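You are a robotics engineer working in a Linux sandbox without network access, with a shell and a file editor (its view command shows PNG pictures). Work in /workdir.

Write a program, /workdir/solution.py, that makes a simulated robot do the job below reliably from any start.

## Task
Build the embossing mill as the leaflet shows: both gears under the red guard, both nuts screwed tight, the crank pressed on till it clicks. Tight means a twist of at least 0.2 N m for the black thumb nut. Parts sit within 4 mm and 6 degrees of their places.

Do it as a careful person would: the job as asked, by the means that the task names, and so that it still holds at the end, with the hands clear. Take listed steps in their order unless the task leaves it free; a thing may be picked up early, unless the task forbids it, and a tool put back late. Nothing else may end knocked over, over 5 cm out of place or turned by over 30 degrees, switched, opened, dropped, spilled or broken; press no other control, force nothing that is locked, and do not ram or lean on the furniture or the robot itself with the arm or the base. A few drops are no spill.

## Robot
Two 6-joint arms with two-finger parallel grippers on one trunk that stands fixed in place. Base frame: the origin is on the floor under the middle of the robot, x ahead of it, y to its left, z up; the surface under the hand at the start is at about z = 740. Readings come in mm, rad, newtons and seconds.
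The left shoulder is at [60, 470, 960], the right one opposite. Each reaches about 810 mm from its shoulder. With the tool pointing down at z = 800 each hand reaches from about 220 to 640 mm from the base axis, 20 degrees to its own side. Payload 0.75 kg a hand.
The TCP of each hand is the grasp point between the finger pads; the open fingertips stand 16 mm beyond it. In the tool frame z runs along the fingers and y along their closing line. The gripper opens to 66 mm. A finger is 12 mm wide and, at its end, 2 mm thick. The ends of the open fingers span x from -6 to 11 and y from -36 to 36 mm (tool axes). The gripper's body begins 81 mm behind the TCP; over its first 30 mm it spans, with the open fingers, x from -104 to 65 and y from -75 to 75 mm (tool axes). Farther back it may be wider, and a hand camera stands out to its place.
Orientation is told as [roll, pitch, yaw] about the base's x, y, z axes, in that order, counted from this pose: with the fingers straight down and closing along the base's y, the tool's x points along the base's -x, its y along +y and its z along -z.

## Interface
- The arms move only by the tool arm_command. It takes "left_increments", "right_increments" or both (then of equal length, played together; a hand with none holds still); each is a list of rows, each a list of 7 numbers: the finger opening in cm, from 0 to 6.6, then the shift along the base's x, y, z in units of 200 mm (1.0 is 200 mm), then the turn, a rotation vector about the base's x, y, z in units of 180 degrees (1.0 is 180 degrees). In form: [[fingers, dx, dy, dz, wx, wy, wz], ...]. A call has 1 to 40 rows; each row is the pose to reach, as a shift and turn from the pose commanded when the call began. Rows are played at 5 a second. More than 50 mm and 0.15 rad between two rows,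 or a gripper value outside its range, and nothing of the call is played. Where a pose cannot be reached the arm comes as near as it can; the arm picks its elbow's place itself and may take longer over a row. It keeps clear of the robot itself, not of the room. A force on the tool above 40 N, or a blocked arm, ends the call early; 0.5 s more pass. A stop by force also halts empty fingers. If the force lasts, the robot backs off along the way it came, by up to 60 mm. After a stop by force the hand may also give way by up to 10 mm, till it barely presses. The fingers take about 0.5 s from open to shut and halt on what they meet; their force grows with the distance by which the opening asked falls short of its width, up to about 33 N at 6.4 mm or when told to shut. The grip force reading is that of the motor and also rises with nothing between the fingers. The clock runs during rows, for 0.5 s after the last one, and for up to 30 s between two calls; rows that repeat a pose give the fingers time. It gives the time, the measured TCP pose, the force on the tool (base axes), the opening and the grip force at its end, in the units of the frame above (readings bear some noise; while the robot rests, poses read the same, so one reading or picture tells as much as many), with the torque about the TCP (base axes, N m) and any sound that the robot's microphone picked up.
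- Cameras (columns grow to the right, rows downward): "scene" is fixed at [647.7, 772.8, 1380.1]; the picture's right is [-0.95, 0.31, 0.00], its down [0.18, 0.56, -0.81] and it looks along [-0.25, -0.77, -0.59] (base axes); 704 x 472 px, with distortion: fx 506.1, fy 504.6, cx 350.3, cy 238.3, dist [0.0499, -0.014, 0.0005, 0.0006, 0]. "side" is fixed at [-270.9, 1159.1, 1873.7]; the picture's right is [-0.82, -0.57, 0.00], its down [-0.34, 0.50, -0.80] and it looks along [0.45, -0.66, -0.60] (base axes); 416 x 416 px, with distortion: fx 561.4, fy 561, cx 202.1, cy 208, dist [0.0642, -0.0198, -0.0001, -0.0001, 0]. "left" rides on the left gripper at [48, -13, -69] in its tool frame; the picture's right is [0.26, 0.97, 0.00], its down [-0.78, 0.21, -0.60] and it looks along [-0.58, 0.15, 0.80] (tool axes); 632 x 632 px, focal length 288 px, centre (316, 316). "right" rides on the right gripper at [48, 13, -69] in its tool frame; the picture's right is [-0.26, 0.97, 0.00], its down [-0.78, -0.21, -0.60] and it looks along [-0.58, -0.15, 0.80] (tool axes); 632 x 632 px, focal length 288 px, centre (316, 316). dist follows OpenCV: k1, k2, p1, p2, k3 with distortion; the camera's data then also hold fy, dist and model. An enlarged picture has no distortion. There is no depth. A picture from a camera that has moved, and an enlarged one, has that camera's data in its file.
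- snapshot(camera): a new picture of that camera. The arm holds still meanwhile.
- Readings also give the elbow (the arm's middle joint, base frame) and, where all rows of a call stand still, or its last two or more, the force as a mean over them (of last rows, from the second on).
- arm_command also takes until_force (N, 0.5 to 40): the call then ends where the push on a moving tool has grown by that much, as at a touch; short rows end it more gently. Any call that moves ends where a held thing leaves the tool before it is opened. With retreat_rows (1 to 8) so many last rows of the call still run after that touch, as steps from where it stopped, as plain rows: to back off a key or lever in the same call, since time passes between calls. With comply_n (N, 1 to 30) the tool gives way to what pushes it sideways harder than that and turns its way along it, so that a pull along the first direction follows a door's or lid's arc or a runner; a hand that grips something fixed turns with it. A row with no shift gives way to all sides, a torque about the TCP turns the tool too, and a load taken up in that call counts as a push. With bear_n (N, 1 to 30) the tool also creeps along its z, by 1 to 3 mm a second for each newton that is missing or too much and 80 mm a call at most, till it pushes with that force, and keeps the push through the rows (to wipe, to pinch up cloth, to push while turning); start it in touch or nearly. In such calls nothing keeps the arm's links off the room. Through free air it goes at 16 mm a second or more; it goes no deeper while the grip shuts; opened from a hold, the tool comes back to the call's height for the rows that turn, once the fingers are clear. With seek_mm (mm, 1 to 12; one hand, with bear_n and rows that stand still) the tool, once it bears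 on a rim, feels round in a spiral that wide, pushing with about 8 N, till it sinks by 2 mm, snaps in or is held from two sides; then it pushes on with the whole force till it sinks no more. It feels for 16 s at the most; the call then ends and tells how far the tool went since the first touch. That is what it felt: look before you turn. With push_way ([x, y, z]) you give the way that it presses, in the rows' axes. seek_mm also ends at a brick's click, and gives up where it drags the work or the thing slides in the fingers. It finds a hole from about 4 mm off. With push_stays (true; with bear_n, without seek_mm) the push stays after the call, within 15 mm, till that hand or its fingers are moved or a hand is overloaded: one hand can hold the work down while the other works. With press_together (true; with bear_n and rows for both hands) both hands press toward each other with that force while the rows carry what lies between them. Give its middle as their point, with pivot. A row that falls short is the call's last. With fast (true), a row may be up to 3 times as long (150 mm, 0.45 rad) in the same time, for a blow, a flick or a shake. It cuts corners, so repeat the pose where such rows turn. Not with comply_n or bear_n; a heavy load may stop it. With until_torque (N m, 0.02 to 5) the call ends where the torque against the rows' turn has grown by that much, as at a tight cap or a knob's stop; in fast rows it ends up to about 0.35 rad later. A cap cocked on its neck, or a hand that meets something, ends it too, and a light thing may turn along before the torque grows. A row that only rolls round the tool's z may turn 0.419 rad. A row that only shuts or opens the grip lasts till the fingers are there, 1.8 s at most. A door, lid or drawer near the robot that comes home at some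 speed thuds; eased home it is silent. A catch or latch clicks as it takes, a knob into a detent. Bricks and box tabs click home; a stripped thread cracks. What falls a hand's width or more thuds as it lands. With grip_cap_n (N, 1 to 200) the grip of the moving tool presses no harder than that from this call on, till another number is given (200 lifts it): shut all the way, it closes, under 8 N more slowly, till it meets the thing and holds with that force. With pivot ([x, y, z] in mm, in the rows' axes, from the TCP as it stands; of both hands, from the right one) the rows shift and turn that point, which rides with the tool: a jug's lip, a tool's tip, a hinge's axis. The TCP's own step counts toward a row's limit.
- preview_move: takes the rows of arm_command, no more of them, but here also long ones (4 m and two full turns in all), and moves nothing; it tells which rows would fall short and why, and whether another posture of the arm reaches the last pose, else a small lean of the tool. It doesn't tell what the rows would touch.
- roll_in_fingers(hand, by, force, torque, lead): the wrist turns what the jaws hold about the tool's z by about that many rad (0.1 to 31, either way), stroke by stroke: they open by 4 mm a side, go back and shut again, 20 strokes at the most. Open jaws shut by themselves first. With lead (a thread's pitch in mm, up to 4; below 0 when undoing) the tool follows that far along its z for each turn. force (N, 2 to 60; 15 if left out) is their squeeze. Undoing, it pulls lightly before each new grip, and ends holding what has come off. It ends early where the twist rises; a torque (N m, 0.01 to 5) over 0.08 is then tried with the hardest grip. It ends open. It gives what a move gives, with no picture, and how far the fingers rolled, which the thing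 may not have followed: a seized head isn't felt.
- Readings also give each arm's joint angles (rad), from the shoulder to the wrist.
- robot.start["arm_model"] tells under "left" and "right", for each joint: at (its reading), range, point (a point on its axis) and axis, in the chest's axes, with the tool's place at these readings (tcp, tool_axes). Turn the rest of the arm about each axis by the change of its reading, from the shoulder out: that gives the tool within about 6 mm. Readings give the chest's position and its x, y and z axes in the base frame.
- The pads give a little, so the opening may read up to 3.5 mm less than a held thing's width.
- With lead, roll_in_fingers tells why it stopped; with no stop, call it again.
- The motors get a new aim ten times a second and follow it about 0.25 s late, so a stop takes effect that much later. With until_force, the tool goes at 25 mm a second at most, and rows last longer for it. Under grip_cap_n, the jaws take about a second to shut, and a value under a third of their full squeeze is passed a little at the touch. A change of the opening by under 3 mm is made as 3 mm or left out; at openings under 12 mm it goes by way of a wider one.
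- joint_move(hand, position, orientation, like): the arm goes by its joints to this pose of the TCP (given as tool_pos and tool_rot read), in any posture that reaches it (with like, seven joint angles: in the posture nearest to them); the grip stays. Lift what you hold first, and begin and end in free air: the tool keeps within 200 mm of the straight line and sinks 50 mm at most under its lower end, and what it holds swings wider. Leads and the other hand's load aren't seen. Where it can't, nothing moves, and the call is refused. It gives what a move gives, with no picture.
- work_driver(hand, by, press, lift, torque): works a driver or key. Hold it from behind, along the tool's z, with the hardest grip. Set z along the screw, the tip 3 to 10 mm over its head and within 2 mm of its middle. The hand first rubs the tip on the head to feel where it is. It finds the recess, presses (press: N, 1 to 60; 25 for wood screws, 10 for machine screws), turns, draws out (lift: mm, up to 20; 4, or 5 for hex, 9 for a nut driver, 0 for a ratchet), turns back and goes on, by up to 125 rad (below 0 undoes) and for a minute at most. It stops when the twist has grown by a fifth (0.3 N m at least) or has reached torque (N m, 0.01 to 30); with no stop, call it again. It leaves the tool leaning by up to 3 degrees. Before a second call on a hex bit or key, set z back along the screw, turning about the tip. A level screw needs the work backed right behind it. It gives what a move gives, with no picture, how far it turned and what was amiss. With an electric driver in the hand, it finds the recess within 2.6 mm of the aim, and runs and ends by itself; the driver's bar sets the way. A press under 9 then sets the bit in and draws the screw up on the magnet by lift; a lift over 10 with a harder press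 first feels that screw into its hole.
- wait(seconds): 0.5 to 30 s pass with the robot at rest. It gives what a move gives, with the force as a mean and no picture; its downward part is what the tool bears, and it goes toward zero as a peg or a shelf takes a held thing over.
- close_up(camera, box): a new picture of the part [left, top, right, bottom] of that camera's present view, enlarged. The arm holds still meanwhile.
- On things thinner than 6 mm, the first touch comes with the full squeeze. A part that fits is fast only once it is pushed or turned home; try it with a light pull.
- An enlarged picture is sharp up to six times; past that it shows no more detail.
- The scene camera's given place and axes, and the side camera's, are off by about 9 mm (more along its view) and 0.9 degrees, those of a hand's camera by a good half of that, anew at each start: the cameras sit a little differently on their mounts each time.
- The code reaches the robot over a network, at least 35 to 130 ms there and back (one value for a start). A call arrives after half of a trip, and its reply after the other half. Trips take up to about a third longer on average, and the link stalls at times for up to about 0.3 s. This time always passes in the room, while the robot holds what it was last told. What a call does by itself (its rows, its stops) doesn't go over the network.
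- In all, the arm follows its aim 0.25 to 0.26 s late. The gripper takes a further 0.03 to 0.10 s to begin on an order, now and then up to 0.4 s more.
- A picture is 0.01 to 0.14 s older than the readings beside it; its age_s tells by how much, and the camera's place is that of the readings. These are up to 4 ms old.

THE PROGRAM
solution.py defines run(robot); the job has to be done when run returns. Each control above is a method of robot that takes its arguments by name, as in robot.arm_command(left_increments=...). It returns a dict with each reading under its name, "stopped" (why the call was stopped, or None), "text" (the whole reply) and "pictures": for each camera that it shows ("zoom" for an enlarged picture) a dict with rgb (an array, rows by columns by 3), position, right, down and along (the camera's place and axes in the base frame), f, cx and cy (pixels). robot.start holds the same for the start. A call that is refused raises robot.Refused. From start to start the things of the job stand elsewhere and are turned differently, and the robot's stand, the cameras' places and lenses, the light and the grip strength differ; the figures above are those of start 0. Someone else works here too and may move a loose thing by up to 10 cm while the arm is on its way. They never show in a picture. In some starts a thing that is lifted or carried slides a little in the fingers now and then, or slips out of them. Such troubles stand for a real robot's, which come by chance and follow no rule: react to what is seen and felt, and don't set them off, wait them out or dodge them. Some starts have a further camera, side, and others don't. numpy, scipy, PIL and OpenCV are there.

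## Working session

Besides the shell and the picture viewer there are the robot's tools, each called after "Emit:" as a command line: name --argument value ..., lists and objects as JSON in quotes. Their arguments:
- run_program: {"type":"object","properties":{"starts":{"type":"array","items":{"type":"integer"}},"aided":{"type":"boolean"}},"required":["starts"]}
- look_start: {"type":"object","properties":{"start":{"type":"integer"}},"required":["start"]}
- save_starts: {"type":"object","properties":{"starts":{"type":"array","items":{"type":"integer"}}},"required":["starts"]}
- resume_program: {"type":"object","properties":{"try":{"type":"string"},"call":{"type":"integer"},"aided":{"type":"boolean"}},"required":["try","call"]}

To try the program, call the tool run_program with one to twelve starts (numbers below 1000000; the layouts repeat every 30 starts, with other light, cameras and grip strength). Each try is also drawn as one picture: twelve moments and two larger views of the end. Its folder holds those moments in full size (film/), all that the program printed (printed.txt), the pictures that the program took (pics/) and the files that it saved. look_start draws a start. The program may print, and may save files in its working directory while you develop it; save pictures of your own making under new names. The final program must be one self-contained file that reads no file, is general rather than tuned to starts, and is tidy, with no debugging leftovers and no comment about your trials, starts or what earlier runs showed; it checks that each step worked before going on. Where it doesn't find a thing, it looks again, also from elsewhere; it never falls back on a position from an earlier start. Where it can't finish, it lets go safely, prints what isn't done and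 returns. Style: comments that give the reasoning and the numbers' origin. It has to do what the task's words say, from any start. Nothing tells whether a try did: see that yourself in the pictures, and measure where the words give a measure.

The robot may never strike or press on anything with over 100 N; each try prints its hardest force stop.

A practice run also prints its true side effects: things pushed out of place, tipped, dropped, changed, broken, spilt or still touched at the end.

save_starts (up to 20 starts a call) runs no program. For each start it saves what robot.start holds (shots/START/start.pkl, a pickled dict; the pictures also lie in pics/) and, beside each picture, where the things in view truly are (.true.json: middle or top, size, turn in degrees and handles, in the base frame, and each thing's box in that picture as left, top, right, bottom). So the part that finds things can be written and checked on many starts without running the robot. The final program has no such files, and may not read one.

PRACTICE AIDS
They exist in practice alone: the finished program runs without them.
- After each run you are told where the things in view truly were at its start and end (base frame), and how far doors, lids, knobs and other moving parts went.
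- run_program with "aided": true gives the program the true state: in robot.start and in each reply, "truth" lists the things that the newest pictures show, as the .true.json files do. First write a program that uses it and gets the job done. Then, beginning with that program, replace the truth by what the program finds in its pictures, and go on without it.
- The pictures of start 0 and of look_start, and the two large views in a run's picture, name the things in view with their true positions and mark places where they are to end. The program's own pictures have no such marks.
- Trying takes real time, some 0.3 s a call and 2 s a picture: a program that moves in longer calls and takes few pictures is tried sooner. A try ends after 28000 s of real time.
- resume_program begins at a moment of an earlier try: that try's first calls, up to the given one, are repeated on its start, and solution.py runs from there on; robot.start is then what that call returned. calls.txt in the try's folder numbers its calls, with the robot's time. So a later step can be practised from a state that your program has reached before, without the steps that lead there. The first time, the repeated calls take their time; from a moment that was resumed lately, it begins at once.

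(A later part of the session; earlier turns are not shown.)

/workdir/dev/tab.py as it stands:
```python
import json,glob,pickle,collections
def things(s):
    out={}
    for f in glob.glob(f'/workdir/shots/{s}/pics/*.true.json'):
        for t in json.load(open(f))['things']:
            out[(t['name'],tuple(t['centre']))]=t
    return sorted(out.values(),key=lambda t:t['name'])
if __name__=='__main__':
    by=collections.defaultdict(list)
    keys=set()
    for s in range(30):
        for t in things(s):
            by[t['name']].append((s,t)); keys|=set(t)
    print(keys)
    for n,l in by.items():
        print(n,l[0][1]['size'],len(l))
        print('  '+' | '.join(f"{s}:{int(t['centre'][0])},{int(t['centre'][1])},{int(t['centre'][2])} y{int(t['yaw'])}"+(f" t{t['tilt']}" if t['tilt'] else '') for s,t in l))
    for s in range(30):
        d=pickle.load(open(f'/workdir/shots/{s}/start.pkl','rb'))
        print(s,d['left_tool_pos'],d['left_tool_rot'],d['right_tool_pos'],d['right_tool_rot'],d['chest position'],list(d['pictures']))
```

```bash
cd /workdir; cat src/f_calibration.py src/g_kinds.py src/h_room.py
```

```text
# ----------------------------------------------------------------------------------------
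# Looking through a hand camera, and learning from what it shows where the hands truly are.
# ----------------------------------------------------------------------------------------

class View(Picture):
    """A hand camera's picture, with the joint readings and the opening when it was taken."""

    def __init__(self, arm, data):
        super().__init__(data['rgb'], data['f'], data['cx'], data['cy'])
        self.arm, self.gap = arm, arm.gap
        self.q = arm.inverse(camera_pose(data) @ inv(arm.told_mount))
        self.q[5] = arm.q[5] + wrap(self.q[5] - arm.q[5])

    def camera(self, errors=None):
        return self.arm.tool(self.q, errors) @ self.arm.mount

    def fingers(self):
        """The fingers as things that hide others."""
        back = inv(self.arm.mount)
        return [(FINGERS[side], back @ pose((0, side * self.gap / 2, 0)), 1.0) for side in (1, -1)]


def whole_view(arm):
    return View(arm, arm.robot.snapshot(camera=arm.name)['pictures'][arm.name])


def close_view(arm, points, margin_mm):
    """An enlarged picture of these points of the room and `margin_mm` round them."""
    wide = arm.robot.start['pictures'][arm.name]
    size = wide['rgb'].shape[0]
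    P = apply(inv(arm.tool() @ arm.mount), points)
    depth = np.maximum(P[:, 2:], 30.0)
    uv = (P[:, :2] / depth * wide['f'] + size / 2).clip(0, size)
    low, high = uv.min(0), uv.max(0)
    half = np.clip((high - low).max() / 2 + margin_mm * wide['f'] / depth.mean(), size / 12, size / 2 - 1)
    centre = ((low + high) / 2).clip(half, size - half)
    box = [int(round(v)) for v in (*(centre - half), *(centre + half))]
    return View(arm, arm.robot.close_up(camera=arm.name, box=box)['pictures']['zoom'])


def find_mount(arm, view):
    """Finds where the camera sits on the hand from the edges of the open fingers."""
    told = inv(arm.told_mount)
    guesses = [shifted(told, (x, y, z)) for z in range(-18, 19, 3) for x in (-8, 0, 8) for y in (-8, 0, 8)]
    fits = [fit_edges(FINGER_EDGES, T, view, told, spread(6, 0.6), reach_mm=2)
            for _, T in search(FINGER_EDGES, guesses, view, 5, keep=4)]
    best = max(fits, key=lambda fit: fit.score)
    arm.mount = inv(best.T)
    return best.score


class Calibration:
    """A Kalman filter over both arms' reading errors and the base's place on the table.

    Every picture of the base tells the camera's pose relative to it, so the base serves as the
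    calibration target; its being flat on the table fixes the height and the lean.
    """

    def __init__(self, arms):
        self.arms = arms
        self.place = np.zeros(3)        # the base's x, y and heading
        self.cov = np.diag(np.r_[READING_ERRORS, READING_ERRORS, 100, 100, 1] ** 2)

    def base(self, place=None):
        x, y, heading = self.place if place is None else place
        return pose((x, y, TABLE_Z), rot_z(heading))

    def loosen(self, mm, deg):
        """The base may have been moved by about this much."""
        self.cov[22:, 22:] += np.diag(np.array([mm, mm, deg * DEG]) ** 2)

    def expect(self, view):
        """Where the base should show, how that depends on the state, and the encoders' noise."""
        arm = view.arm
        own = np.r_[np.arange(11) + 11 * self.arms.index(arm), 22, 23, 24]

        def seen(x):
            return inv(view.camera(x[:11])) @ self.base(x[11:])

        x = np.r_[arm.errors, self.place]
        T = seen(x)
        H = np.zeros((6, 25))
        H[:, own] = np.array([change(T, seen(x + step)) for step in 1e-5 * np.eye(14)]).T / 1e-5
        joints = H[:, own[:6]]
        return T, H, joints @ joints.T * ENCODER_NOISE ** 2 + spread(0.15, 0.04)

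    def learn(self, view, fit):
        """Takes in a fit of the base. Gives how surprising it was (about 6 is normal)."""
        start = np.r_[self.arms[0].errors, self.arms[1].errors, self.place]
        x, surprise = start, None
        for _ in range(3):
            T, H, noise = self.expect(view)
            miss = change(T, fit.T) + H @ (x - start)
            weight = np.linalg.inv(H @ self.cov @ H.T + noise + np.linalg.inv(fit.info + 1e-9 * np.eye(6)))
            gain = self.cov @ H.T @ weight
            x, surprise = start + gain @ miss, float(miss @ weight @ miss)
            self.arms[0].errors, self.arms[1].errors, self.place = x[:11], x[11:22], x[22:]
        self.cov = self.cov - gain @ H @ self.cov
        # The links also bend a little with the posture, so old pictures must count for less.
        joints = np.arange(6) + 11 * self.arms.index(view.arm)
        self.cov[joints, joints] += 0.0005 ** 2
        self.cov = (self.cov + self.cov.T) / 2
        return surprise

    def fit_base(self, view, blockers=()):
        """The best fit of the base near where the filter expects it."""
        T, H, noise = self.expect(view)
        cov = H @ self.cov @ H.T + noise
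        shape, blockers = SHAPES['base'], view.fingers() + list(blockers)
        mm, turn = np.sqrt(np.trace(cov[:3, :3])), np.sqrt(T[:3, 2] @ cov[3:, 3:] @ T[:3, 2])
        guesses = [T]
        if mm > 2.5 or turn > 1.5 * DEG:
            n = int(min(2.5 * turn, np.pi) / (4 * DEG))
            guesses = [nudge(T, np.r_[unit(T[:3, 3]) * z, T[:3, 2] * a * 4 * DEG])
                       for a in range(-n, n + 1) for z in ((-10, 0, 10) if mm > 8 else (0,))]
            guesses = [G for _, G in search(shape, guesses, view, min(3 * mm, 60), blockers)] or [T]
        loose = 4 * cov + spread(1.0, 0.5)
        fits = [fit_edges(shape, G, view, T, loose, blockers, reach_mm=np.clip(mm, 2, 5)) for G in guesses]
        return max(fits, key=lambda fit: fit.score)
# ----------------------------------------------------------------------------------------
# How each kind of part can be gripped, how it can lie, and where it belongs.
# ----------------------------------------------------------------------------------------

X, Y = np.eye(3)[:2]
FINGER_SKIN = {side: shape.skin for side, shape in FINGERS.items()}
PALM_SKIN = PALM.skin[np.unique(np.floor(PALM.skin / 11), axis=0, return_index=True)[1]]
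# The room that each point of the hand is to keep: none at the tips, 6 mm from the palm on.
HAND_SLACK = (0.06 * (TIP_Z - np.vstack([FINGER_SKIN[1], FINGER_SKIN[-1], PALM_SKIN])[:, 2]) - 1).clip(0, 6)


def hand_points(gap):
    return np.vstack([FINGER_SKIN[1] + Y * gap / 2, FINGER_SKIN[-1] - Y * gap / 2, PALM_SKIN])


def pinches(line, point, width, depth, cost=0.0, low=False, tip_x=TIP_X, sides=32):
    """Grips that close along `line` on `point`, the tips `depth` beyond it, from every side.

    On a `low` part, slanting grips go less deep, for a corner of the tips then hangs lower.
    """
    first = unit(np.cross(line, Y if abs(line[1]) < 1e-6 else X if abs(line[0]) < 1e-6 else UP))
    grips = []
    for k in range(sides):
        along = rot_exp(line * 2 * np.pi * k / sides) @ first
        tips = point + along * (depth - 5 * low * abs(np.sin(4 * np.pi * k / sides)))
        for y in (line, -line):
            R = np.c_[np.cross(y, along), y, along]
            grips.append((pose(tips - R @ (tip_x, 0, TIP_Z), R), width, cost))
    return grips


def across(axis, point, width, depth, lean, count):
    """Grips across a round body, leaning along its axis by `lean` degrees at the most."""
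    lines = [rot_exp(axis * np.pi * k / count) @ Y for k in range(count)]
    return [grip for line in lines for grip in pinches(line, point, width, depth)
            if abs(grip[0][:3, 2] @ axis) <= np.sin(lean * DEG)]


def spins(axis, count):
    return [rot_exp(axis * 2 * np.pi * k / count) for k in range(count)]


def leaning(axis, side, degrees):
    """The way down in the frame of a part that has toppled about `axis`."""
    return rot_exp(axis * side * degrees * DEG) @ -UP


class Kind:
    """grips: tool poses in the part's frame; turns: those that leave it looking the same;
    rests: the ways down in which it can lie; stands: those in which it can be put down."""

    def __init__(self, name, weight, grips, turns, rests, stands):
        self.name, self.shape, self.weight = name, SHAPES[name], weight
        self.turns, self.rests, self.stands = turns, rests, stands
        grips = [(G, width, cost) for G, width, cost in grips
                 if self.shape.distance(apply(G, hand_points(width + 4))).min() > 0.8]
        self.grips = np.array([G for G, _, _ in grips])
        self.widths = np.array([width for _, width, _ in grips])
        self.costs = np.array([cost for _, _, cost in grips])

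    def resting(self, down, heading=0.0, at=(0, 0, 0)):
        """Its pose when it lies on a level face at `at`, with the middle over that point."""
        other = X if abs(down[0]) < 0.7 else Y
        x = unit(other - down * (other @ down))
        R = rot_z(heading) @ np.array([x, np.cross(x, down), -down])
        offset = -R @ self.shape.middle
        offset[2] = (self.shape.corners @ down).max()
        return pose(offset + at, R)


def bearing(name, weight, heights, turns, rests):
    """Held by the flanges' faces for fitting; across their edges only to be turned over."""
    grips = [g for z in heights for g in pinches(X, UP * z, 20.8, 1.0, low=name == 'bronze')]
    grips += [g for z in heights[:1] for g in pinches(Y, UP * z, 30.0, 5.0, 0.5, low=True)]
    return Kind(name, weight, grips, turns, rests, rests)


def roller(name, weight, balance):
    return Kind(name, weight, across(X, X * balance, 30.0, 7.0, 35, 12), spins(X, 24), [-UP], [])


def guard():
    grips = [g for z, cost in ((88, 0.0), (78, 0.3)) for g in pinches(Y, np.array([-2.0, 0, z]), 50.0, 3.0, cost)]
    grips += pinches(Y, np.array([0.0, 0, 52]), 50.0, 3.0, 0.3)
    grips += [g for y in (-19, 19) for z in (60, 80) for g in pinches(X, np.array([0.0, y, z]), 18.8, 3.0, 0.5)]
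    return Kind('guard', 0.4, grips, [np.eye(3)], [-UP, -X, X, Y, UP], [-UP, -X, X])


def feed_table():
    grips = [g for y, cost in ((0, 0.0), (-10, 0.1), (10, 0.1), (-16, 0.3), (16, 0.3))
             for g in pinches(X, np.array([0, y, 56.4]), 58.0, 4.5, cost)]
    grips += [g for x in (0, -12, 12) for g in pinches(Y, np.array([x, 0, 56.4]), 44.0, 4.5, 0.1)]
    grips += pinches(Y, UP * 35, 13.5, 3.0, 0.2) + pinches(X, UP * 35, 23.3, 3.0, 0.2)
    # Toppled, it lies on an edge of its top and the end of its stem.
    return Kind('table', 1.0, grips, spins(UP, 2), [-UP, leaning(X, 1, 73.9), leaning(Y, 1, 71.8), UP], [-UP])


def nut():
    """Its axis is kept on the tool's, so that the wrist can turn it."""
    grips = [g for k in range(6) for g in pinches(rot_z(k * np.pi / 6) @ Y, UP * 0, 25.6, 3.5, low=True, tip_x=0.0)]
    return Kind('nut', 0.2, grips, spins(UP, 12), [-UP, UP, X], [-UP, X])


KINDS = {kind.name: kind for kind in (
    Kind('base', 0.0, [g for x in (-POST_X, POST_X) for g in pinches(Y, np.array([x, 0, 42]), 47.8, 0.0)]
         + [g for x in (-POST_X, POST_X) for y in (-15, 15) for g in pinches(X, np.array([x, y, 30]), 13.4, 0.0, 0.3)],
         [np.eye(3)], [-UP], []),
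    bearing('bronze', 0.5, (-3.0,), spins(UP, 2), [-UP, X, Y, UP]),
    bearing('spacer', 0.2, (5.5, -5.5), spins(UP, 2) + [rot_x(np.pi), rot_y(np.pi)], [-UP, X, Y]),
    bearing('white', 0.1, (2.0,), spins(UP, 2), [-UP, X, Y, UP]),
    roller('steel', 4.0, -6.0),
    roller('brass', 4.0, -4.0),
    Kind('plate', 1.0, [g for x in (0, -15, 15, -28, 28) for g in pinches(Y, X * x, 50.0, 4.0, (x / 30) ** 2)],
         spins(UP, 2), [-UP], [-UP]),
    nut(), guard(), feed_table(),
    Kind('crank', 0.6, across(X, X * 7.0, 20.0, 6.0, 35, 12), spins(X, 24), [Y, -Y], [Y, -Y]),
)}


class Seat:
    """A part's place in the mill. It goes in against `way`, and can first touch `rise` out.
    It is let go `early`, where the fingers would otherwise meet the roller below."""

    def __init__(self, kind, position, rise, way=UP, early=0.0):
        self.kind, self.T = KINDS[kind], pose(position)
        self.rise, self.way, self.early = rise, way, early
        self.thing = None


def leaflet():
    """The leaflet's steps 2 to 11. The heights are the slot's floor plus the bearings below."""
    ends = (POST_X, -POST_X)
    steel, brass = SLOT_FLOOR + 14, SLOT_FLOOR + 45
    plate = POST_TOP + 8
    return ([Seat('bronze', (x, 0, steel - 7), POST_TOP - SLOT_FLOOR) for x in ends]
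            + [Seat('steel', (0, 0, steel), POST_TOP - steel + 6)]
            + [Seat('spacer', (x, 0, steel + 15.5), POST_TOP - steel) for x in ends]
            + [Seat('brass', (0, 0, brass), POST_TOP - brass + 6)]
            + [Seat('white', (x, 0, brass + 9), POST_TOP - brass, early=7.0) for x in ends]
            + [Seat('plate', (0, 0, POST_TOP + 4), STUD_TOP - POST_TOP)]
            + [Seat('nut', (x, np.sign(x) * STUD_Y, plate + 7), STUD_TOP - plate) for x in ends]
            + [Seat('guard', (-66.35, 0, SOCKET_FLOOR), DECK_Z - SOCKET_FLOOR)]
            + [Seat('table', (0, y, SOCKET_FLOOR), DECK_Z - SOCKET_FLOOR) for y in (49.95, -49.95)]
            + [Seat('crank', (61, 0, brass), 12.0, way=X)])
# ----------------------------------------------------------------------------------------
# The room: where things are, and how the hands keep clear of them.
# ----------------------------------------------------------------------------------------

STAND_X, STAND_Z = 175.0, 845.0     # the robot's own stand juts out over the table this far
BACK_X, SIDE_Y = 820.0, 640.0       # beyond these stand the leaflet's top, walls and shelves
MAT_Z = TABLE_Z + 8
FAR = 20.0                          # clearances above this are all the same to us


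class Thing:
    """A part or a fixture; `cov` is how well its pose is known."""

    def __init__(self, shape, T, kind=None, cov=None):
        self.shape, self.T, self.kind, self.cov = shape, T, kind, cov
        self.fitted = None          # its pose in the mill's frame, once it is in the mill

    def centre(self):
        return apply(self.T, self.shape.middle)

    def corners(self):
        return apply(self.T, self.shape.corners)


def furniture_clearance(P):
    x, y, z = P[..., 0], P[..., 1], P[..., 2]
    return np.minimum(np.minimum(z - TABLE_Z, np.maximum(x - STAND_X, z - STAND_Z)),
                      np.minimum(BACK_X - x, np.maximum(SIDE_Y - abs(y), z - 1000)))


def clearance(points, slack, things):
    """The least room between these points (less each one's slack) and the things or furniture."""
    least = min((furniture_clearance(points) - slack).min(), FAR)
    low, high = points.min(0) - FAR, points.max(0) + FAR
    for thing in things:
        centre, shape = thing.centre(), thing.shape
        if norm(centre - centre.clip(low, high)) < shape.radius:
            P = apply(inv(thing.T), points)
            near = (np.maximum(shape.low - P, P - shape.high).max(1) < least + slack)
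            if near.any():
                least = min(least, (shape.distance(P[near]) - slack[near]).min())
    return float(least)


def hand_clearance(T, gap, things):
    return clearance(apply(T, hand_points(gap)), HAND_SLACK, things)


def arm_clearance(arm, q, things):
    """Of the hand, the forearm (35 mm thick each way) and what the hand holds."""
    T = arm.tool(q)
    elbow, wrist = arm.frames(q)[2][2:4]
    points = [apply(T, hand_points(arm.gap)), np.linspace(elbow, wrist, 12)]
    if arm.held:
        points.append(apply(T @ arm.hold, arm.held.shape.skin))
    slack = np.r_[HAND_SLACK, [35.0] * 12, np.zeros(len(points[-1]) if arm.held else 0)]
    return clearance(np.vstack(points), slack, [thing for thing in things if thing is not arm.held])


def raised(q, angle):
    """The shoulder lifts the hand, and the wrist keeps it level."""
    return q + np.array([0, -angle, 0, 0, angle * np.cos(q[3]), 0])


def route(arm, goal, things):
    """Joint readings to go through on the way to `goal`: the lowest way that keeps clear."""
    ends = [arm_clearance(arm, q, things) for q in (arm.q, goal)]
    ways = []
    for first, last in ((0, 0), (0.1, 0.1), (0.2, 0.2), (0.35, 0.35), (0.5, 0.5)):
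        top = max(arm.tool(raised(q, a))[2, 3] for q, a in ((arm.q, first), (goal, last)))
        # Both ends go up to the same height, about 450 mm for each radian of the shoulder.
        stops = [raised(q, max(a, (top - arm.tool(q)[2, 3]) / 450 * (a > 0))) for q, a in ((arm.q, first), (goal, last))]
        stops = [arm.q, goal] if first == 0 else [arm.q, *stops, goal]
        short = 0.0
        for a, b in zip(stops, stops[1:]):
            for t in np.linspace(0, 1, int(4 * arm.row_size(a, b)) + 2)[1:]:
                q = a + (b - a) * t
                near = [end + 12 * arm.row_size(q, e) - 1 for end, e in zip(ends, (arm.q, goal))]
                short = max(short, min(FAR - 2, *near) - arm_clearance(arm, q, things))
        if short <= 0:
            return stops[1:]
        ways.append((short, stops[1:]))
    return min(ways, key=lambda way: way[0])[1]


class Ground:
    """The table from above, in cells of 2 mm: how far each is from the nearest thing."""

    CELL, CORNER = 2.0, np.array([100.0, -650.0])

    def __init__(self, things):
        free = np.ones((400, 650), np.uint8)
        for thing in things:
            cells = ((thing.corners()[:, :2] - self.CORNER) / self.CELL).round().astype(np.int32)
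            cv2.fillConvexPoly(free, cv2.convexHull(cells[:, ::-1].copy()), 0)
        self.distances = cv2.distanceTransform(free, cv2.DIST_L2, 5) * self.CELL

    def room(self, xy):
        cells = ((xy - self.CORNER) / self.CELL).round().astype(int).clip(0, np.array(self.distances.shape) - 1)
        return self.distances[cells[..., 0], cells[..., 1]]
```

```bash
cd /workdir; cat src/i_planning.py src/j_seeing.py src/k_dragging.py
```

```text
# ----------------------------------------------------------------------------------------
# Choosing grips. A part goes straight to its seat if one grip serves at both ends; if not, it
# is put down on the way, nearer or turned over, and gripped anew. Costs are in units of risk,
# weighed by judgement: one more grip counts 2.
# ----------------------------------------------------------------------------------------

REGRIP = 2.0
BACK_OFF = 30.0         # the last stretch before a grip is straight along the fingers
HAND_HULL = np.vstack([FINGERS[side].corners + Y * side * 20 for side in (1, -1)] + [PALM.corners])


def strain(arm, T):
    """The cost of working with the tool at these poses; infinite where it cannot."""
    q = np.nan_to_num(arm.solve(T))
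    tilt = np.arccos((-T[..., 2, 2]).clip(-1, 1))
    # Near full stretch the elbow (bent 1.15 rad at 540 mm, 0.45 at 600) hardly steers the hand.
    cost = 6 * (1.15 - q[..., 2]).clip(0, None) ** 2 + 1.2 * tilt ** 2 + 0.1 * q[..., 3] ** 2 + 0.01 * q[..., 5] ** 2
    fine = (((q > arm.low + 0.1) & (q < arm.high - 0.1)).all(-1) & (q[..., 2] > 0.42) & (q[..., 2] < 2.6)
            & (q[..., 4] > 0.25) & (abs(q[..., 3]) < 1.7) & (tilt < 58 * DEG))
    hull = HAND_HULL @ np.swapaxes(T[fine][:, :3, :3], 1, 2) + T[fine][:, None, :3, 3]
    fine[fine] = furniture_clearance(hull).min(1, initial=FAR) > 0
    return np.where(fine, cost, np.inf)


def lifted(T, d):
    T = T.copy()
    T[..., :3, 3] += d
    return T


def crowding(room):
    """The cost of passing things by so little; the hand's place is good to about 1.5 mm."""
    return np.inf if room < 0.5 else 0.12 * max(4.5 - room, 0) ** 2


def best_opening(T, width, things):
    """(cost, opening) for coming in to a grip: wide is surer, unless it is crowded."""
    options = []
    for spare, cost in ((14, 0.0), (7, 0.4)):
        gap = min(width + spare, FULL_GAP)
        room = hand_clearance(T, gap, things)
        for back in (12, BACK_OFF) if room > 0.5 else ():
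            room = min(room, hand_clearance(shifted(T, -back * T[:3, 2]), gap, things))
        options.append((cost + crowding(room), gap))
        if options[0][0] < 0.4:
            break
    return min(options)


def pick_costs(arm, kind, T, things):
    tools = T @ kind.grips
    costs = np.maximum(strain(arm, tools), strain(arm, lifted(tools, UP * 40))) + kind.costs
    costs[np.isinf(strain(arm, lifted(tools, -BACK_OFF * tools[:, :3, 2])))] = np.inf
    for g in np.flatnonzero(costs < np.inf):
        costs[g] += best_opening(tools[g], kind.widths[g], things)[0]
    return costs


def seat_costs(arm, seat, base, things):
    """For each grip the least cost of fitting the part, and the part's pose in the mill for it."""
    kind = seat.kind
    goals = np.array([seat.T @ pose(R=R) for R in kind.turns])
    out = base[:3, :3] @ seat.way
    tools = lifted((base @ goals)[:, None] @ kind.grips, out * seat.early)
    costs = 1.5 * np.maximum(strain(arm, tools), strain(arm, lifted(tools, out * (seat.rise - seat.early + 10))))
    if kind.name == 'nut':
        costs[tools[..., 2, 2] > -0.999] = np.inf
    known = {}
    for s, g in np.argwhere(costs < np.inf):
        key = tuple(tools[s, g].round(2).ravel())
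        if key not in known:
            known[key] = crowding(hand_clearance(tools[s, g], kind.widths[g] + 5, things) + 1)
        costs[s, g] += known[key] + kind.costs[g]
    return costs.min(0), goals[costs.argmin(0)]


def free_spots(arms, things, radius):
    """Bare places on the table for a part: a few for each arm, and one that both can reach."""
    ground = Ground(things)
    grid = np.stack(np.meshgrid(np.arange(250, 560, 10.0), np.arange(-450, 451, 10.0)), -1).reshape(-1, 2)
    room = ground.room(grid)
    grid, room = grid[room > radius + 12], room[room > radius + 12]
    reach = [np.linalg.norm(grid - arm.shoulder[:2], axis=1) for arm in arms]
    spots = []
    for miss, count in [(abs(r - 400) / 4, 4) for r in reach] + [(np.maximum(*reach), 1)]:
        merit = np.minimum(room, 110) - miss
        for _ in range(count if len(grid) else 0):
            spots.append(grid[merit.argmax()])
            merit = np.where(np.linalg.norm(grid - spots[-1], axis=1) < 70, -np.inf, merit)
    return spots


class Step:
    """Which arm takes the part by which grip, and the pose to bring it to."""

    def __init__(self, cost, arm, grip, goal, final):
        self.cost, self.arm, self.grip, self.goal, self.final = cost, arm, grip, goal, final


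def plan(arms, thing, seat, base, things, keep_free=()):
    """The first step of the cheapest way to its seat (without one: to a free spot), or None."""
    kind, others = thing.kind, [other for other in things if other is not thing]
    picks = np.array([pick_costs(arm, kind, thing.T, others) for arm in arms])
    best = None
    if seat:
        ends, goals = map(np.array, zip(*[seat_costs(arm, seat, base, others) for arm in arms]))
        a, g = np.unravel_index((picks + ends).argmin(), picks.shape)
        best = Step(picks[a, g] + ends[a, g], arms[a], g, goals[a, g], True)
    places = [kind.resting(down, k * np.pi / 8, (*spot, TABLE_Z))
              for spot in free_spots(arms, others + list(keep_free), kind.shape.radius)
              for down in kind.stands for k in range(16)]
    if places and not (best and best.cost < REGRIP + 0.5):
        tools = np.array(places)[:, None] @ kind.grips
        stages = np.array([np.maximum(strain(arm, tools), strain(arm, lifted(tools, UP * 40))) for arm in arms]) + kind.costs
        checked = np.zeros(stages.shape, bool)
        for _ in range(300):
            # Backward from the seat: the cost of all that is left once the part lies at each place.
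            left, chains = ends if seat else np.zeros_like(picks), []
            for _ in range(3 if seat else 1):
                onward = stages + left[:, None]
                lying = onward.min((0, 2)) + REGRIP
                chains.append((onward, stages + lying[:, None]))
                left = chains[-1][1].min(1)
            totals = np.array([picks + down.min(1) for _, down in chains])
            k, a, g = np.unravel_index(totals.argmin(), totals.shape)
            if not totals[k, a, g] < (best.cost if best else np.inf):
                break
            step = Step(totals[k, a, g], arms[a], g, places[chains[k][1][a, :, g].argmin()], False)
            used = []
            for onward, down in chains[k::-1]:
                p = down[a, :, g].argmin()
                used.append((a, p, g))
                a, g = np.unravel_index(onward[:, p].argmin(), picks.shape)
                used.append((a, p, g))
            fresh = {index for index in used if not checked[index]}
            if not fresh:
                best = step
                break
            for a, p, g in fresh:
                checked[a, p, g] = True
                stages[a, p, g] += best_opening(tools[p, g], kind.widths[g], others)[0]
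    return best if best and best.cost < np.inf else None
# ----------------------------------------------------------------------------------------
# Finding a part's pose in the hand cameras' pictures.
# ----------------------------------------------------------------------------------------

GOOD_FIT = 0.5      # true fits score 0.6 to 0.9, false ones stay under 0.45


def screens(view, target, things):
    """The fingers and the other things that may hide some of `target`, in the camera's frame."""
    back = inv(view.camera())
    aim = apply(back, target.centre())
    found = view.fingers()
    for thing in things:
        at = apply(back, thing.centre())
        nearest = aim * np.clip(at @ aim / (aim @ aim), 0, 1)
        if thing is not target and norm(at - nearest) < thing.shape.radius + target.shape.radius:
            found.append((thing.shape, back @ thing.T, 0.3))
    return found


def refine(shape, T, cov, camera, view, blockers, slide=0.0):
    """Improves a pose and its covariance by one picture, taken from `camera` in the same frame.

    With `slide` the shape is also sought that many mm to the sides. Gives (score, pose, cov).
    """
    back = inv(camera)
    R = turned(back[:3, :3])
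    prior, cov = back @ T, R @ cov @ R.T
    starts = [prior] + ([S for _, S in search(shape, [prior], view, slide, blockers)] if slide else [])
    fit = max((fit_edges(shape, S, view, prior, cov, blockers, 2.0) for S in starts), key=lambda fit: fit.score)
    return fit.score, camera @ fit.T, R.T @ np.linalg.inv(np.linalg.inv(cov) + fit.info) @ R


def lying_poses(kind, at, rests):
    """The part lying in each of these ways at the point `at`, at every heading that differs."""
    poses = []
    for down in rests:
        same = sum(R @ down @ down > 0.99 for R in kind.turns)
        count = 1 if same > 2 else (24 if kind.shape.radius < 35 else 36) // same
        poses += [kind.resting(down, 2 * np.pi * k / count / same, at) for k in range(count)]
    return poses


def find(kind, view, at, reach_mm, blockers, rests=None):
    """Seeks a part in any of its ways of lying, with its middle near the point `at`."""
    camera, shape = view.camera(), kind.shape
    ray = unit(at - camera[:3, 3])
    guesses = []
    for T in lying_poses(kind, (0, 0, TABLE_Z + 5), rests or kind.rests):
        middle = apply(T, shape.middle)
        guesses.append(inv(camera) @ shifted(T, at + ray * (middle[2] - at[2]) / ray[2] - middle))
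    best = (0.0, None, None)
    for _, S in search(shape, guesses, view, reach_mm, blockers, keep=4):
        best = max(best, refine(shape, camera @ S, spread((4, 4, 7), (8, 8, 8)), camera, view, blockers),
                   key=lambda result: result[0])
    return best
# ----------------------------------------------------------------------------------------
# The base is too heavy to lift, and mostly stands beyond where a hand can work from straight
# above. So it is first slid to a place that both arms reach, with the crank's end to the right.
# Pulled by a post it swings round like a trailer, so pulls at the two ends also turn it.
# ----------------------------------------------------------------------------------------

WORKPLACE = np.array([290.0, 20.0, -90 * DEG])
FOOT_MIDDLE, FOOT_SPREAD = np.array([-8.0, 0.0]), 80.0      # of its friction, fitted to pulls
DRAG_N = 13.0
FOOTPRINT = rounded((-84, 64), (-72, 72), 8.3)
FOOTPRINT = np.vstack([FOOTPRINT[::2]] + [np.linspace(a, b, 8)[1:-1] for a, b in
                                          zip(FOOTPRINT[4::5], np.roll(FOOTPRINT, -5, 0)[::5])])


def flat_turn(points, heading):
    c, s = np.cos(heading), np.sin(heading)
    return np.stack([c * points[..., 0] - s * points[..., 1], s * points[..., 0] + c * points[..., 1]], -1)


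def dragged(place, pin, step):
    """The base's place (x, y, heading) after its point `pin` has been pulled by a short step."""
    lever = flat_turn(pin - FOOT_MIDDLE, place[..., 2])
    turn = (lever[..., 0] * step[..., 1] - lever[..., 1] * step[..., 0]) / (FOOT_SPREAD ** 2 + (lever ** 2).sum(-1))
    at = place[..., :2] + flat_turn(pin, place[..., 2]) + step
    heading = place[..., 2] + turn
    return np.concatenate([at - flat_turn(pin, heading), heading[..., None]], -1)


def misplacement(place):
    """In mm of pulling still to do: a radian of turning takes about 200."""
    return (np.linalg.norm(place[..., :2] - WORKPLACE[:2], axis=-1) + 200 * abs(wrap(place[..., 2] - WORKPLACE[2])))


def plan_pulls(place, arms, ground):
    """First pulls (pin, step, count of steps) of the best series, found by a beam search."""
    pins = np.repeat([(POST_X, 0.0), (-POST_X, 0.0)], 24, 0)
    steps = np.tile(circle(10.0, sides=24), (2, 1))
    shoulders = np.array([arm.shoulder[:2] for arm in arms])

    def room(places):
        return ground.room(places[..., None, :2] + flat_turn(FOOTPRINT, places[..., None, 2])).min(-1)

    def reach(places):
        at = places[..., :2] + flat_turn(pins, places[..., 2])
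        return np.linalg.norm(at[..., None, :] - shoulders, axis=-1)

    beam, paid, firsts, series = place[None], np.zeros(1), None, []
    for _ in range(7):
        places = np.repeat(beam[:, None], 48, 1)
        allowed, cost = reach(places) < 715, np.repeat(paid[:, None], 48, 1) + 12
        least = np.minimum(room(beam), 8)[:, None] - 1
        found = []
        for count in range(1, 23):
            places = dragged(places, pins, steps)
            spare, far = room(places), reach(places)
            allowed &= (far < 715) & ((spare >= least) & (places[..., 0] > 262))[..., None]
            cost = cost + 0.5 + 0.3 * (18 - spare).clip(0, None) + 0.03 * (far.min(-1) - 590).clip(0, None)
            parent, pull = np.nonzero(allowed.any(-1))
            first = pull * 100 + count if firsts is None else firsts[parent]
            found.append((places[parent, pull], cost[parent, pull], first))
        places, cost, first = (np.concatenate(column) for column in zip(*found))
        if not len(cost):
            break
        merit = cost + misplacement(places)
        order = np.argsort(merit)
        cells = np.c_[places[order, :2] / 25, wrap(places[order, 2]) / 0.2].round()
        order = order[np.sort(np.unique(cells, axis=0, return_index=True)[1])][:60]
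        beam, paid, firsts = places[order], cost[order], first[order]
        series += zip(paid + 2 * misplacement(beam), misplacement(beam), firsts)
    return [(left, pins[first // 100], steps[first // 100], first % 100) for _, left, first in sorted(series)]
```

```bash
cd /workdir; cat src/l_hands.py dev/x_common.py dev/x_asm1.py dev/build.py dev/lib.py
```

```text
# ----------------------------------------------------------------------------------------
# Getting about, looking, picking up and putting down.
# ----------------------------------------------------------------------------------------

class Setback(Exception):
    """A step did not work out; the job looks again and plans anew."""


def backed(T, mm):
    return shifted(T, -mm * T[:3, 2])


class Hands:
    def __init__(self, robot):
        self.robot = robot
        self.arms = [Arm(robot, 'left'), Arm(robot, 'right')]
        self.calibration = Calibration(self.arms)
        self.base = Thing(SHAPES['base'], self.calibration.base(), KINDS['base'])
        self.things = []
        self.busy = None            # the arm that is not parked

    def others(self, thing):
        return [other for other in self.things if other is not thing]

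    def parking(self, arm):
        """High over its own side, out of the other arm's way."""
        return pose((330, -400 * arm.sign, 1080), DOWN)

    def park(self):
        if self.busy:
            arm, self.busy = self.busy, None
            arm.swing(route(arm, arm.inverse(self.parking(arm)), self.things), fast=True)

    def travel(self, arm, T):
        if self.busy is not arm:
            self.park()
        self.busy = arm
        goal = arm.solve(T)
        if np.isnan(goal).any():
            raise Setback('out of reach')
        stopped = arm.swing(route(arm, goal, self.things), fast=not arm.held)
        note('travel', change(arm.tool(), T)[:3], (arm.q - goal) * 1000, stopped or '')
        if stopped:
            raise Setback(stopped)

    # --- looking ---

    def in_the_way(self, view, thing):
        if view.arm.held:
            view.arm.held.T = view.arm.tool(view.q) @ view.arm.hold
        return screens(view, thing, self.things)

    def see_base(self, arm):
        view = close_view(arm, self.base.corners(), 20)
        fit = self.calibration.fit_base(view, self.in_the_way(view, self.base))
        note('base', round(fit.score, 2), fit.count, show=(view, self.base.shape, fit.T))
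        if fit.score < GOOD_FIT:
            return False
        surprise = self.calibration.learn(view, fit)
        note('   surprise', surprise, self.calibration.place * (1, 1, 1 / DEG))
        self.base.T = self.calibration.base()
        for thing in self.things:
            if thing.fitted is not None:
                thing.T = self.base.T @ thing.fitted
        return True

    def see(self, arm, thing, slide):
        """Looks at a thing that should be about where it was. Gives how far off it is, or None."""
        view = close_view(arm, thing.corners(), slide + 8)
        cov = thing.cov + spread(0.4 * slide, 0.5 * slide)
        score, T, cov = refine(thing.shape, thing.T, cov, view.camera(), view, self.in_the_way(view, thing), slide)
        note('see', thing.kind.name, round(score, 2), change(thing.T, T)[:3], change(thing.T, T)[3:] / DEG, T[:3, 3],
             show=(view, thing.shape, inv(view.camera()) @ T))
        if score < GOOD_FIT:
            return None
        moved = np.linalg.norm(apply(T, thing.shape.corners) - thing.corners(), axis=1).max()
        thing.T, thing.cov = T, cov
        return moved

    def see_held(self, arm, view=None, slide=3.0):
        """Measures how the part sits in the fingers."""
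        thing = arm.held
        view = view or close_view(arm, apply(arm.tool() @ arm.hold, thing.shape.corners), 8)
        # Between the fingers it can slide and swing, but hardly go sideways.
        pinch = carry(arm.hold[:3, 3] - (TIP_X, 0, TIP_Z - 2))
        cov = pinch @ spread((2, 0.4, 2), (1.5, 5, 1.5)) @ pinch.T
        score, hold, _ = refine(thing.shape, arm.hold, cov, arm.mount, view, self.in_the_way(view, thing), slide)
        note('held', round(score, 2), change(arm.hold, hold)[:3], change(arm.hold, hold)[3:] / DEG, arm.gap,
             show=(view, thing.shape, inv(arm.mount) @ hold))
        if score >= GOOD_FIT:
            arm.hold = hold
        return score >= GOOD_FIT

    # --- gripping ---

    def approach(self, arm, thing, g):
        """Brings the open hand to a little before the grip."""
        T, others = thing.T @ thing.kind.grips[g], self.others(thing)
        arm.opening = best_opening(T, thing.kind.widths[g], others)[1]
        for back in (75, 50, BACK_OFF):
            start = backed(T, back)
            if np.isfinite(strain(arm, start[None])[0]) and all(
                    hand_clearance(backed(T, b), arm.opening, others) > 3 for b in range(back, 30, -15)):
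                break
        self.travel(arm, start)

    def close_on(self, arm, thing, g):
        width = thing.kind.widths[g]
        arm.settle(thing.T @ thing.kind.grips[g], 1.0)
        arm.grip(0)
        note('gap', arm.gap, width)
        if not width - 4.5 < arm.gap < width + 3.5:
            arm.grip(min(width + 12, FULL_GAP))
            self.withdraw(arm)
            raise Setback('the fingers did not close on it')

    def pick(self, arm, thing, g):
        G = thing.kind.grips[g]
        self.approach(arm, thing, g)
        moved = self.see(arm, thing, 8)
        if moved is None or moved > 9:
            raise Setback('it is not where it was')
        arm.follow(arm.line(backed(thing.T @ G, 16)))
        moved = self.see(arm, thing, 3)
        if moved is None or moved > 5:
            self.withdraw(arm)
            raise Setback('it is not where it was')
        self.close_on(arm, thing, g)
        # Shutting centres the part and squares it to the fingers; the rest of the miss stays.
        miss = change(inv(G), inv(arm.tool()) @ thing.T)
        arm.held, arm.hold = thing, nudge(inv(G), miss * (1, 0, 1, 0, 1, 0))
        arm.follow(arm.line(shifted(arm.tool(), UP * 40)))
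        if not self.see_held(arm):
            raise Setback('it is not in the fingers')

    def withdraw(self, arm, mm=45.0):
        """Draws the open hand back along its fingers, or as much of that as it can."""
        for way in (backed(arm.tool(), mm), shifted(arm.tool(), UP * mm)):
            path = arm.line(way)
            if not np.isnan(path).any():
                return arm.follow(path, hold=0)
        return arm.swing([raised(arm.q, mm / 500)])

    def let_go(self, arm, spare=7.0):
        thing = arm.held
        thing.T, thing.cov = arm.tool() @ arm.hold, spread(2, 4)
        arm.held = None
        arm.grip(min(arm.gap + spare, FULL_GAP))

    def put_down(self, arm, place):
        thing = arm.held
        self.travel(arm, shifted(place, UP * 35) @ inv(arm.hold))
        if not self.see_held(arm):
            raise Setback('it is not in the fingers')
        arm.settle(shifted(place, UP * 6) @ inv(arm.hold), 1.5)
        arm.follow(arm.line(shifted(place, -UP * 0.5) @ inv(arm.hold), 2.5))
        self.let_go(arm, 10)
        self.withdraw(arm)
        if self.see(arm, thing, 5) is None:
            raise Setback('it did not stay as it was put')

    # --- sliding the base ---

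    def pull(self, pin, step, count):
        """Makes one pull, or as much of it as a hand can follow. False if none can begin it."""
        kind, others = self.base.kind, self.others(self.base)
        near = np.flatnonzero(abs(apply_each(kind.grips, (TIP_X, 0, TIP_Z))[:, 0] - pin[0]) < 5)
        pins = apply_each(kind.grips[near], (TIP_X, 0, TIP_Z))[:, :2]
        places = [np.tile(self.calibration.place, (len(near), 1))]
        for _ in range(count):
            places.append(dragged(places[-1], pins, step))
        tools = np.array([[self.calibration.base(p) for p in row] for row in places]) @ kind.grips[near]
        options = []
        for arm in self.arms:
            costs = strain(arm, tools)
            costs[0] += strain(arm, lifted(tools[0], -50 * tools[0, :, :3, 2]))
            costs[1:][abs(np.diff(arm.solve(tools)[..., 5], axis=0)) > 1] = np.inf
            costs = np.maximum.accumulate(costs)
            for k, n in enumerate(np.isfinite(costs).sum(0) - 1):
                if n >= min(count, 3):
                    options.append((costs[n, k] + kind.costs[near[k]] + 0.4 * (count - n), arm, k, n))
        for _, arm, k, n in sorted(options, key=lambda option: option[0]):
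            if min(hand_clearance(T, 60, others) for T in tools[:n + 1:2, k]) > 4:
                break
        else:
            return False
        g = near[k]
        note('pull', arm.name, pin, step, count, n, kind.widths[g], np.arccos(-tools[0, k, 2, 2]) / DEG)
        arm.opening = min(kind.widths[g] + 16, FULL_GAP)
        start = next(T for T in (backed(tools[0, k], mm) for mm in (85, 70, 50)) if np.isfinite(strain(arm, T[None])[0]))
        self.travel(arm, start)
        if not self.see_base(arm):
            raise Setback('the base is not where it was')
        arm.follow(arm.line(backed(self.base.T @ kind.grips[g], 10)), hold=0)
        self.close_on(arm, self.base, g)
        for first in range(0, n, 5):
            places = [self.calibration.place]
            for _ in range(min(5, n - first)):
                places.append(dragged(places[-1], pins[k], step))
            path = arm.solve(np.array([self.calibration.base(p) for p in places[1:]]) @ kind.grips[g])
            if np.isnan(path).any() or abs(path[:, 5] - arm.q[5]).max() > 1:
                break
            arm.resistance = np.r_[-DRAG_N * unit(step), 0]
            stopped = arm.follow(path, hold=1)
            T = arm.tool() @ inv(kind.grips[g])
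            note('  pulled', change(arm.tool(), arm.tool(path[-1]))[:3], arm.force, arm.gap, places[-1] * (1, 1, 1 / DEG), stopped or '')
            self.calibration.place = np.r_[T[:2, 3], places[-1][2] + wrap(np.arctan2(T[1, 0], T[0, 0]) - places[-1][2])]
            self.calibration.loosen(4, 4)
            self.base.T = self.calibration.base()
            if not self.see_base(arm) or stopped or arm.gap < kind.widths[g] - 4:
                break
        arm.resistance = np.zeros(3)
        arm.follow([arm.q], hold=0)
        arm.grip(min(kind.widths[g] + 16, FULL_GAP))
        self.withdraw(arm, 80)
        self.calibration.loosen(2, 2)
        if not self.see_base(arm):
            raise Setback('the base is not where it was')
        return True
import os,pickle,sys,time,json
sys.path.insert(0,'/workdir/dev')
from tab import things as true_things
np.set_printoptions(suppress=True,linewidth=200,precision=1,floatmode='fixed')
START=int(os.getcwd().split('start')[-1].split('_')[0]); LOG=open('log.txt','w'); os.makedirs('fit',exist_ok=True)
class Counted:
    calls=0; clock=0
    def __init__(s,robot): s.r=robot; s.start=robot.start; s.Refused=robot.Refused
    def __getattr__(s,k):
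        f=getattr(s.r,k)
        def g(**kw):
            Counted.calls+=1; r=f(**kw); Counted.clock=r.get('clock',Counted.clock) if isinstance(r,dict) else Counted.clock; return r
        return g
NSHOW=[0]
def note(*a,show=None):
    tag=''
    if show and show[2] is not None:
        view,shape,T=show; img=np.ascontiguousarray(view.rgb[:,:,::-1]); _,_,uv,n=outline(shape,T,view,view.fingers())
        for p,b in zip(uv,n):
            t=np.array([b[1],-b[0]])*2; cv2.line(img,tuple(np.round((p-t)*16).astype(int)),tuple(np.round((p+t)*16).astype(int)),(0,255,0),1,cv2.LINE_AA,4)
        NSHOW[0]+=1; tag=f'#{NSHOW[0]}'; cv2.imwrite(f'fit/{NSHOW[0]:03d}.jpg',img)
    print(f'{Counted.calls}',*[round(float(x),2) if isinstance(x,(float,np.floating)) else x for x in a],tag,file=LOG,flush=True)
def said(r): return ' | '.join(l for l in r['text'].split('\n') if not l.startswith(('left_','right_','chest','clock','left j','right j')))
NAMES={'mill base':'base','bronze bearing':'bronze','black spacer bearing':'spacer','white top bearing':'white','plain steel roller':'steel','engraved brass roller':'brass','top plate':'plate','feed table':'table','gear guard':'guard','black thumb nut':'nut','crank':'crank'}
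def truth_pose(t):
    k=NAMES[t['name']]; S=SHAPES[k]; y=t['yaw']*DEG; R=rot_z(y)
    if k in('steel','brass'): R=rot_z(y+np.pi/2)
    if k=='crank': R=rot_z(y-np.pi/2)@rot_x(np.pi/2)
    return k,pose(np.array(t['centre'])-R@S.middle,R)
class Saver(pickle.Pickler):
    def persistent_id(s,o):
        if isinstance(o,Counted): return 'robot'
        if isinstance(o,Kind): return 'kind '+o.name
        if isinstance(o,Shape):
            for k,v in SHAPES.items():
                if v is o: return 'shape '+k
        if isinstance(o,type) and o.__name__ in globals() and globals()[o.__name__] is o: return 'class '+o.__name__
def checkpoint(job,name):
    Saver(open(f'ck_{Counted.calls}.pkl','wb')).dump(job); note('CHECKPOINT',name,Counted.clock,round(time.process_time()))
def restore(robot,path):
    class L(pickle.Unpickler):
        def persistent_load(s,p): return robot if p=='robot' else {'kind':KINDS,'shape':SHAPES,'class':globals()}[p.split()[0]][p.split()[1]]
    Counted.calls=int(path.split('ck_')[1][:-4]); return L(open(path,'rb')).load()
def resumed(robot):
    """the checkpoint whose time matches this resumed start, if any"""
    if robot.start.get('clock',0)<1 and 'arm_model' in robot.start and robot.start.get('clock',1)==0: return None
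    job=restore(robot,json.load(open('/workdir/dev/resume.json'))[str(START)])
    robot.start=pickle.load(open(f'/workdir/shots/{START%30}/start.pkl','rb')); return job
def view_pose(a,p,dist,tilt,roll=0,side=0):
    d=p-a.shoulder; h=np.arctan2(d[1],d[0])+side
    R=rot_z(h)@rot_y(-tilt)@rot_z(roll)@DOWN
    v=R@unit([-.15,0,1]); cam=p-v*dist
    return pose(cam-R@a.mount[:3,3],R)
def look_poses(job,a,p,cands):
    for c in cands:
        T=view_pose(a,p,*c)
        if strain(a,T[None])[0]<3 and hand_clearance(T,66,job.things)>15 and T[2,3]>850: yield T
def setup(job):
    for a in job.arms:
        note('mount',find_mount(a,View(a,job.robot.start['pictures'][a.name]))); a.jump(job.parking(a))
    for t in true_things(START%30):
        k,T=truth_pose(t)
        if k=='base':
            c=job.calibration; c.place=np.r_[T[:2,3],t['yaw']*DEG]; c.cov[22:,22:]=np.diag([100,100,.01]); job.base.T=c.base(); job.things.append(job.base)
        else: job.things.append(Thing(SHAPES[k],T,KINDS[k],spread(4,4)))
    for a in job.arms:
        for T in list(look_poses(job,a,job.base.centre(),[(330,.5,0,0),(280,.6,1.2,.4),(280,.6,-1.2,-.4),(330,.8,0,0),(330,.9,.5,0)]))[:3]:
            job.travel(a,T); job.see_base(a)
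def refind(job,t):
    a=job.arms[int(t.centre()[1]<-100)]
    T=next(look_poses(job,a,t.centre(),[(230,.3,0,0),(230,.6,0,0),(260,.8,0,0),(300,.9,0,0)])); job.travel(a,T)
    v=close_view(a,t.centre()[None],t.shape.radius+25); sc,T,cov=find(t.kind,v,t.centre(),15,job.in_the_way(v,t))
    note('find',t.kind.name,sc,apply(T,t.shape.middle)-t.centre(),T[2,:3],show=(v,t.shape,inv(v.camera())@T)); t.T,t.cov=T,cov
def drag(job):
    place=Thing(job.base.shape,job.calibration.base(WORKPLACE)); g=Ground([place])
    for t in job.others(job.base):
        if g.room(t.corners()[:,:2]).min()<45:
            refind(job,t); st=plan(job.arms,t,None,job.base.T,job.things,[place]); job.pick(st.arm,t,st.grip); job.put_down(st.arm,st.goal)
    for k in range(8):
        if misplacement(job.calibration.place)<45: break
        for left,pin,step,count in plan_pulls(job.calibration.place,job.arms,Ground(job.others(job.base))):
            if job.pull(pin,step,count): break
exec(open('/workdir/dev/x_common.py').read())
def local_base(job,arm,seat):
    thing=arm.held; entry=apply(job.base.T@seat.T,thing.shape.corners[thing.shape.corners@seat.way<thing.shape.low@seat.way+20])+job.base.T[:3,:3]@seat.way*seat.rise
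    view=close_view(arm,np.vstack([entry]),22)
    job.see_held(arm,view,0)
    B=job.base.T; A=carry(B[:3,3]-entry.mean(0))
    sc,T,_=refine(job.base.shape,B,A@spread(1.2,.25)@A.T,view.camera(),view,job.in_the_way(view,job.base))
    note('local',sc,apply(T@inv(B),entry.mean(0))-entry.mean(0),change(B,T)[3:]/DEG,show=(view,job.base.shape,inv(view.camera())@T))
    return T,inv(T)@arm.tool(view.q)@arm.hold
def fit(job,arm,seat,goal):
    thing=arm.held; name=thing.kind.name
    def at(B,h): return B@shifted(goal,seat.way*h)@inv(arm.hold)
    job.travel(arm,at(job.base.T,seat.rise+25)); job.see_held(arm); job.see_base(arm)
    arm.follow(arm.line(at(job.base.T,seat.rise+5)))
    for k in range(4):
        B,P=local_base(job,arm,seat); e=change(shifted(goal,seat.way*(seat.rise+4)),P); note('  ERR',e[:3],e[3:]/DEG)
        if norm(e[:3]-seat.way*(e[:3]@seat.way))<.5 and norm(e[3:])<.015: break
        arm.settle(at(B,seat.rise+4),.5,1)
    arm.follow(arm.line(at(B,max(seat.rise-5,seat.early)),2.)); note('  down',change(at(B,seat.rise-5),arm.tool())[:3],arm.force)
    B,P=local_base(job,arm,seat); e=change(goal,P); note('  IN',e[:3],e[3:]/DEG,'rise',seat.rise)
    if e[:3]@seat.way>seat.rise-2: raise Setback('stuck')
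    arm.follow(arm.line(at(B,seat.early),5.)); note('  seat',change(at(B,seat.early),arm.tool())[:3],arm.force)
    job.let_go(arm); job.withdraw(arm,30+seat.rise); thing.fitted=goal; thing.T=job.base.T@goal; seat.thing=thing; job.see_base(arm); job.see(arm,thing,3)
def run(robot):
    robot=Counted(robot); job=resumed(robot)
    if not job:
        job=Hands(robot); job.seats=leaflet(); setup(job); checkpoint(job,'setup'); drag(job); checkpoint(job,'dragged')
    for seat in job.seats[:9]:
        if seat.thing: continue
        for k in range(4):
            ts=[t for t in job.things if t.kind is seat.kind and t.fitted is None]
            t=min(ts,key=lambda t:(lambda s:s.cost if s else 99)(plan(job.arms,t,seat,job.base.T,job.things))); refind(job,t)
            st=plan(job.arms,t,seat,job.base.T,job.things); note('PLAN',seat.kind.name,st.cost,st.arm.name,st.final)
            job.pick(st.arm,t,st.grip)
            if st.final: checkpoint(job,'holding '+seat.kind.name); fit(job,st.arm,seat,st.goal); break
            job.put_down(st.arm,st.goal)
        checkpoint(job,'done '+seat.kind.name)
import glob,os,sys
def source(upto='z'):
    return '\n\n'.join(open(f).read() for f in sorted(glob.glob('/workdir/src/*.py')) if os.path.basename(f)[0]<=upto)
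def load(g,upto='z'):
    for f in sorted(glob.glob('/workdir/src/*.py')):
        if os.path.basename(f)[0]<=upto: exec(compile(open(f).read(),f,'exec'),g)
if __name__=='__main__':
    s=source()
    if len(sys.argv)>1: s+='\n\n'+open(sys.argv[1]).read()
    open('/workdir/solution.py','w').write(s); compile(s,'solution.py','exec')
import os
os.environ['OPENBLAS_NUM_THREADS']='1'
import sys,json,pickle,glob,time
sys.path.insert(0,'/workdir/dev')
import build; build.load(globals())
from mont import mont
from tab import things
np.set_printoptions(suppress=True,linewidth=200,precision=2)
def loadpic(f):
    j=json.load(open(f[:-4]+'.json')); p=Picture(cv2.imread(f)[:,:,::-1].copy(),j['f'],j['cx'],j['cy'])
    p.C=pose(j['position'],Rotation.from_matrix(np.c_[j['right'],j['down'],j['along']]).as_matrix()); p.name=f
    return p
def draw(p,items,up=1,img=None):
    img=cv2.resize(np.ascontiguousarray(p.rgb[:,:,::-1]),None,fx=up,fy=up) if img is None else img
    for it in items:
        shape,T=it[:2]; bl=it[2] if len(it)>2 else (); col=it[3] if len(it)>3 else (0,255,0)
        _,_,uv,n=outline(shape,T,p,bl)
        for a,b in zip((uv+.5)*up-.5,n):
            t=np.array([b[1],-b[0]])*1.5*up
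            cv2.line(img,tuple(np.round((a-t)*16).astype(int)),tuple(np.round((a+t)*16).astype(int)),col,1,cv2.LINE_AA,4)
    return img
```

View /workdir/start0/pics/000_scene.png

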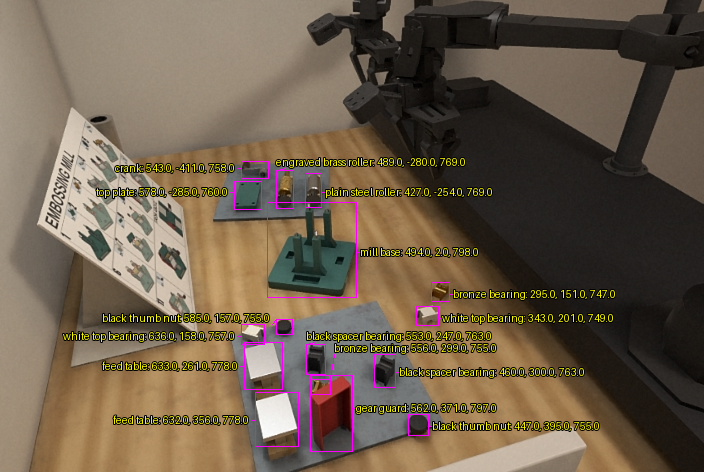

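```bash
cd /workdir; python3 dev/build.py dev/x_asm1.py; wc -l solution.py
```

```text
1639 solution.py
```

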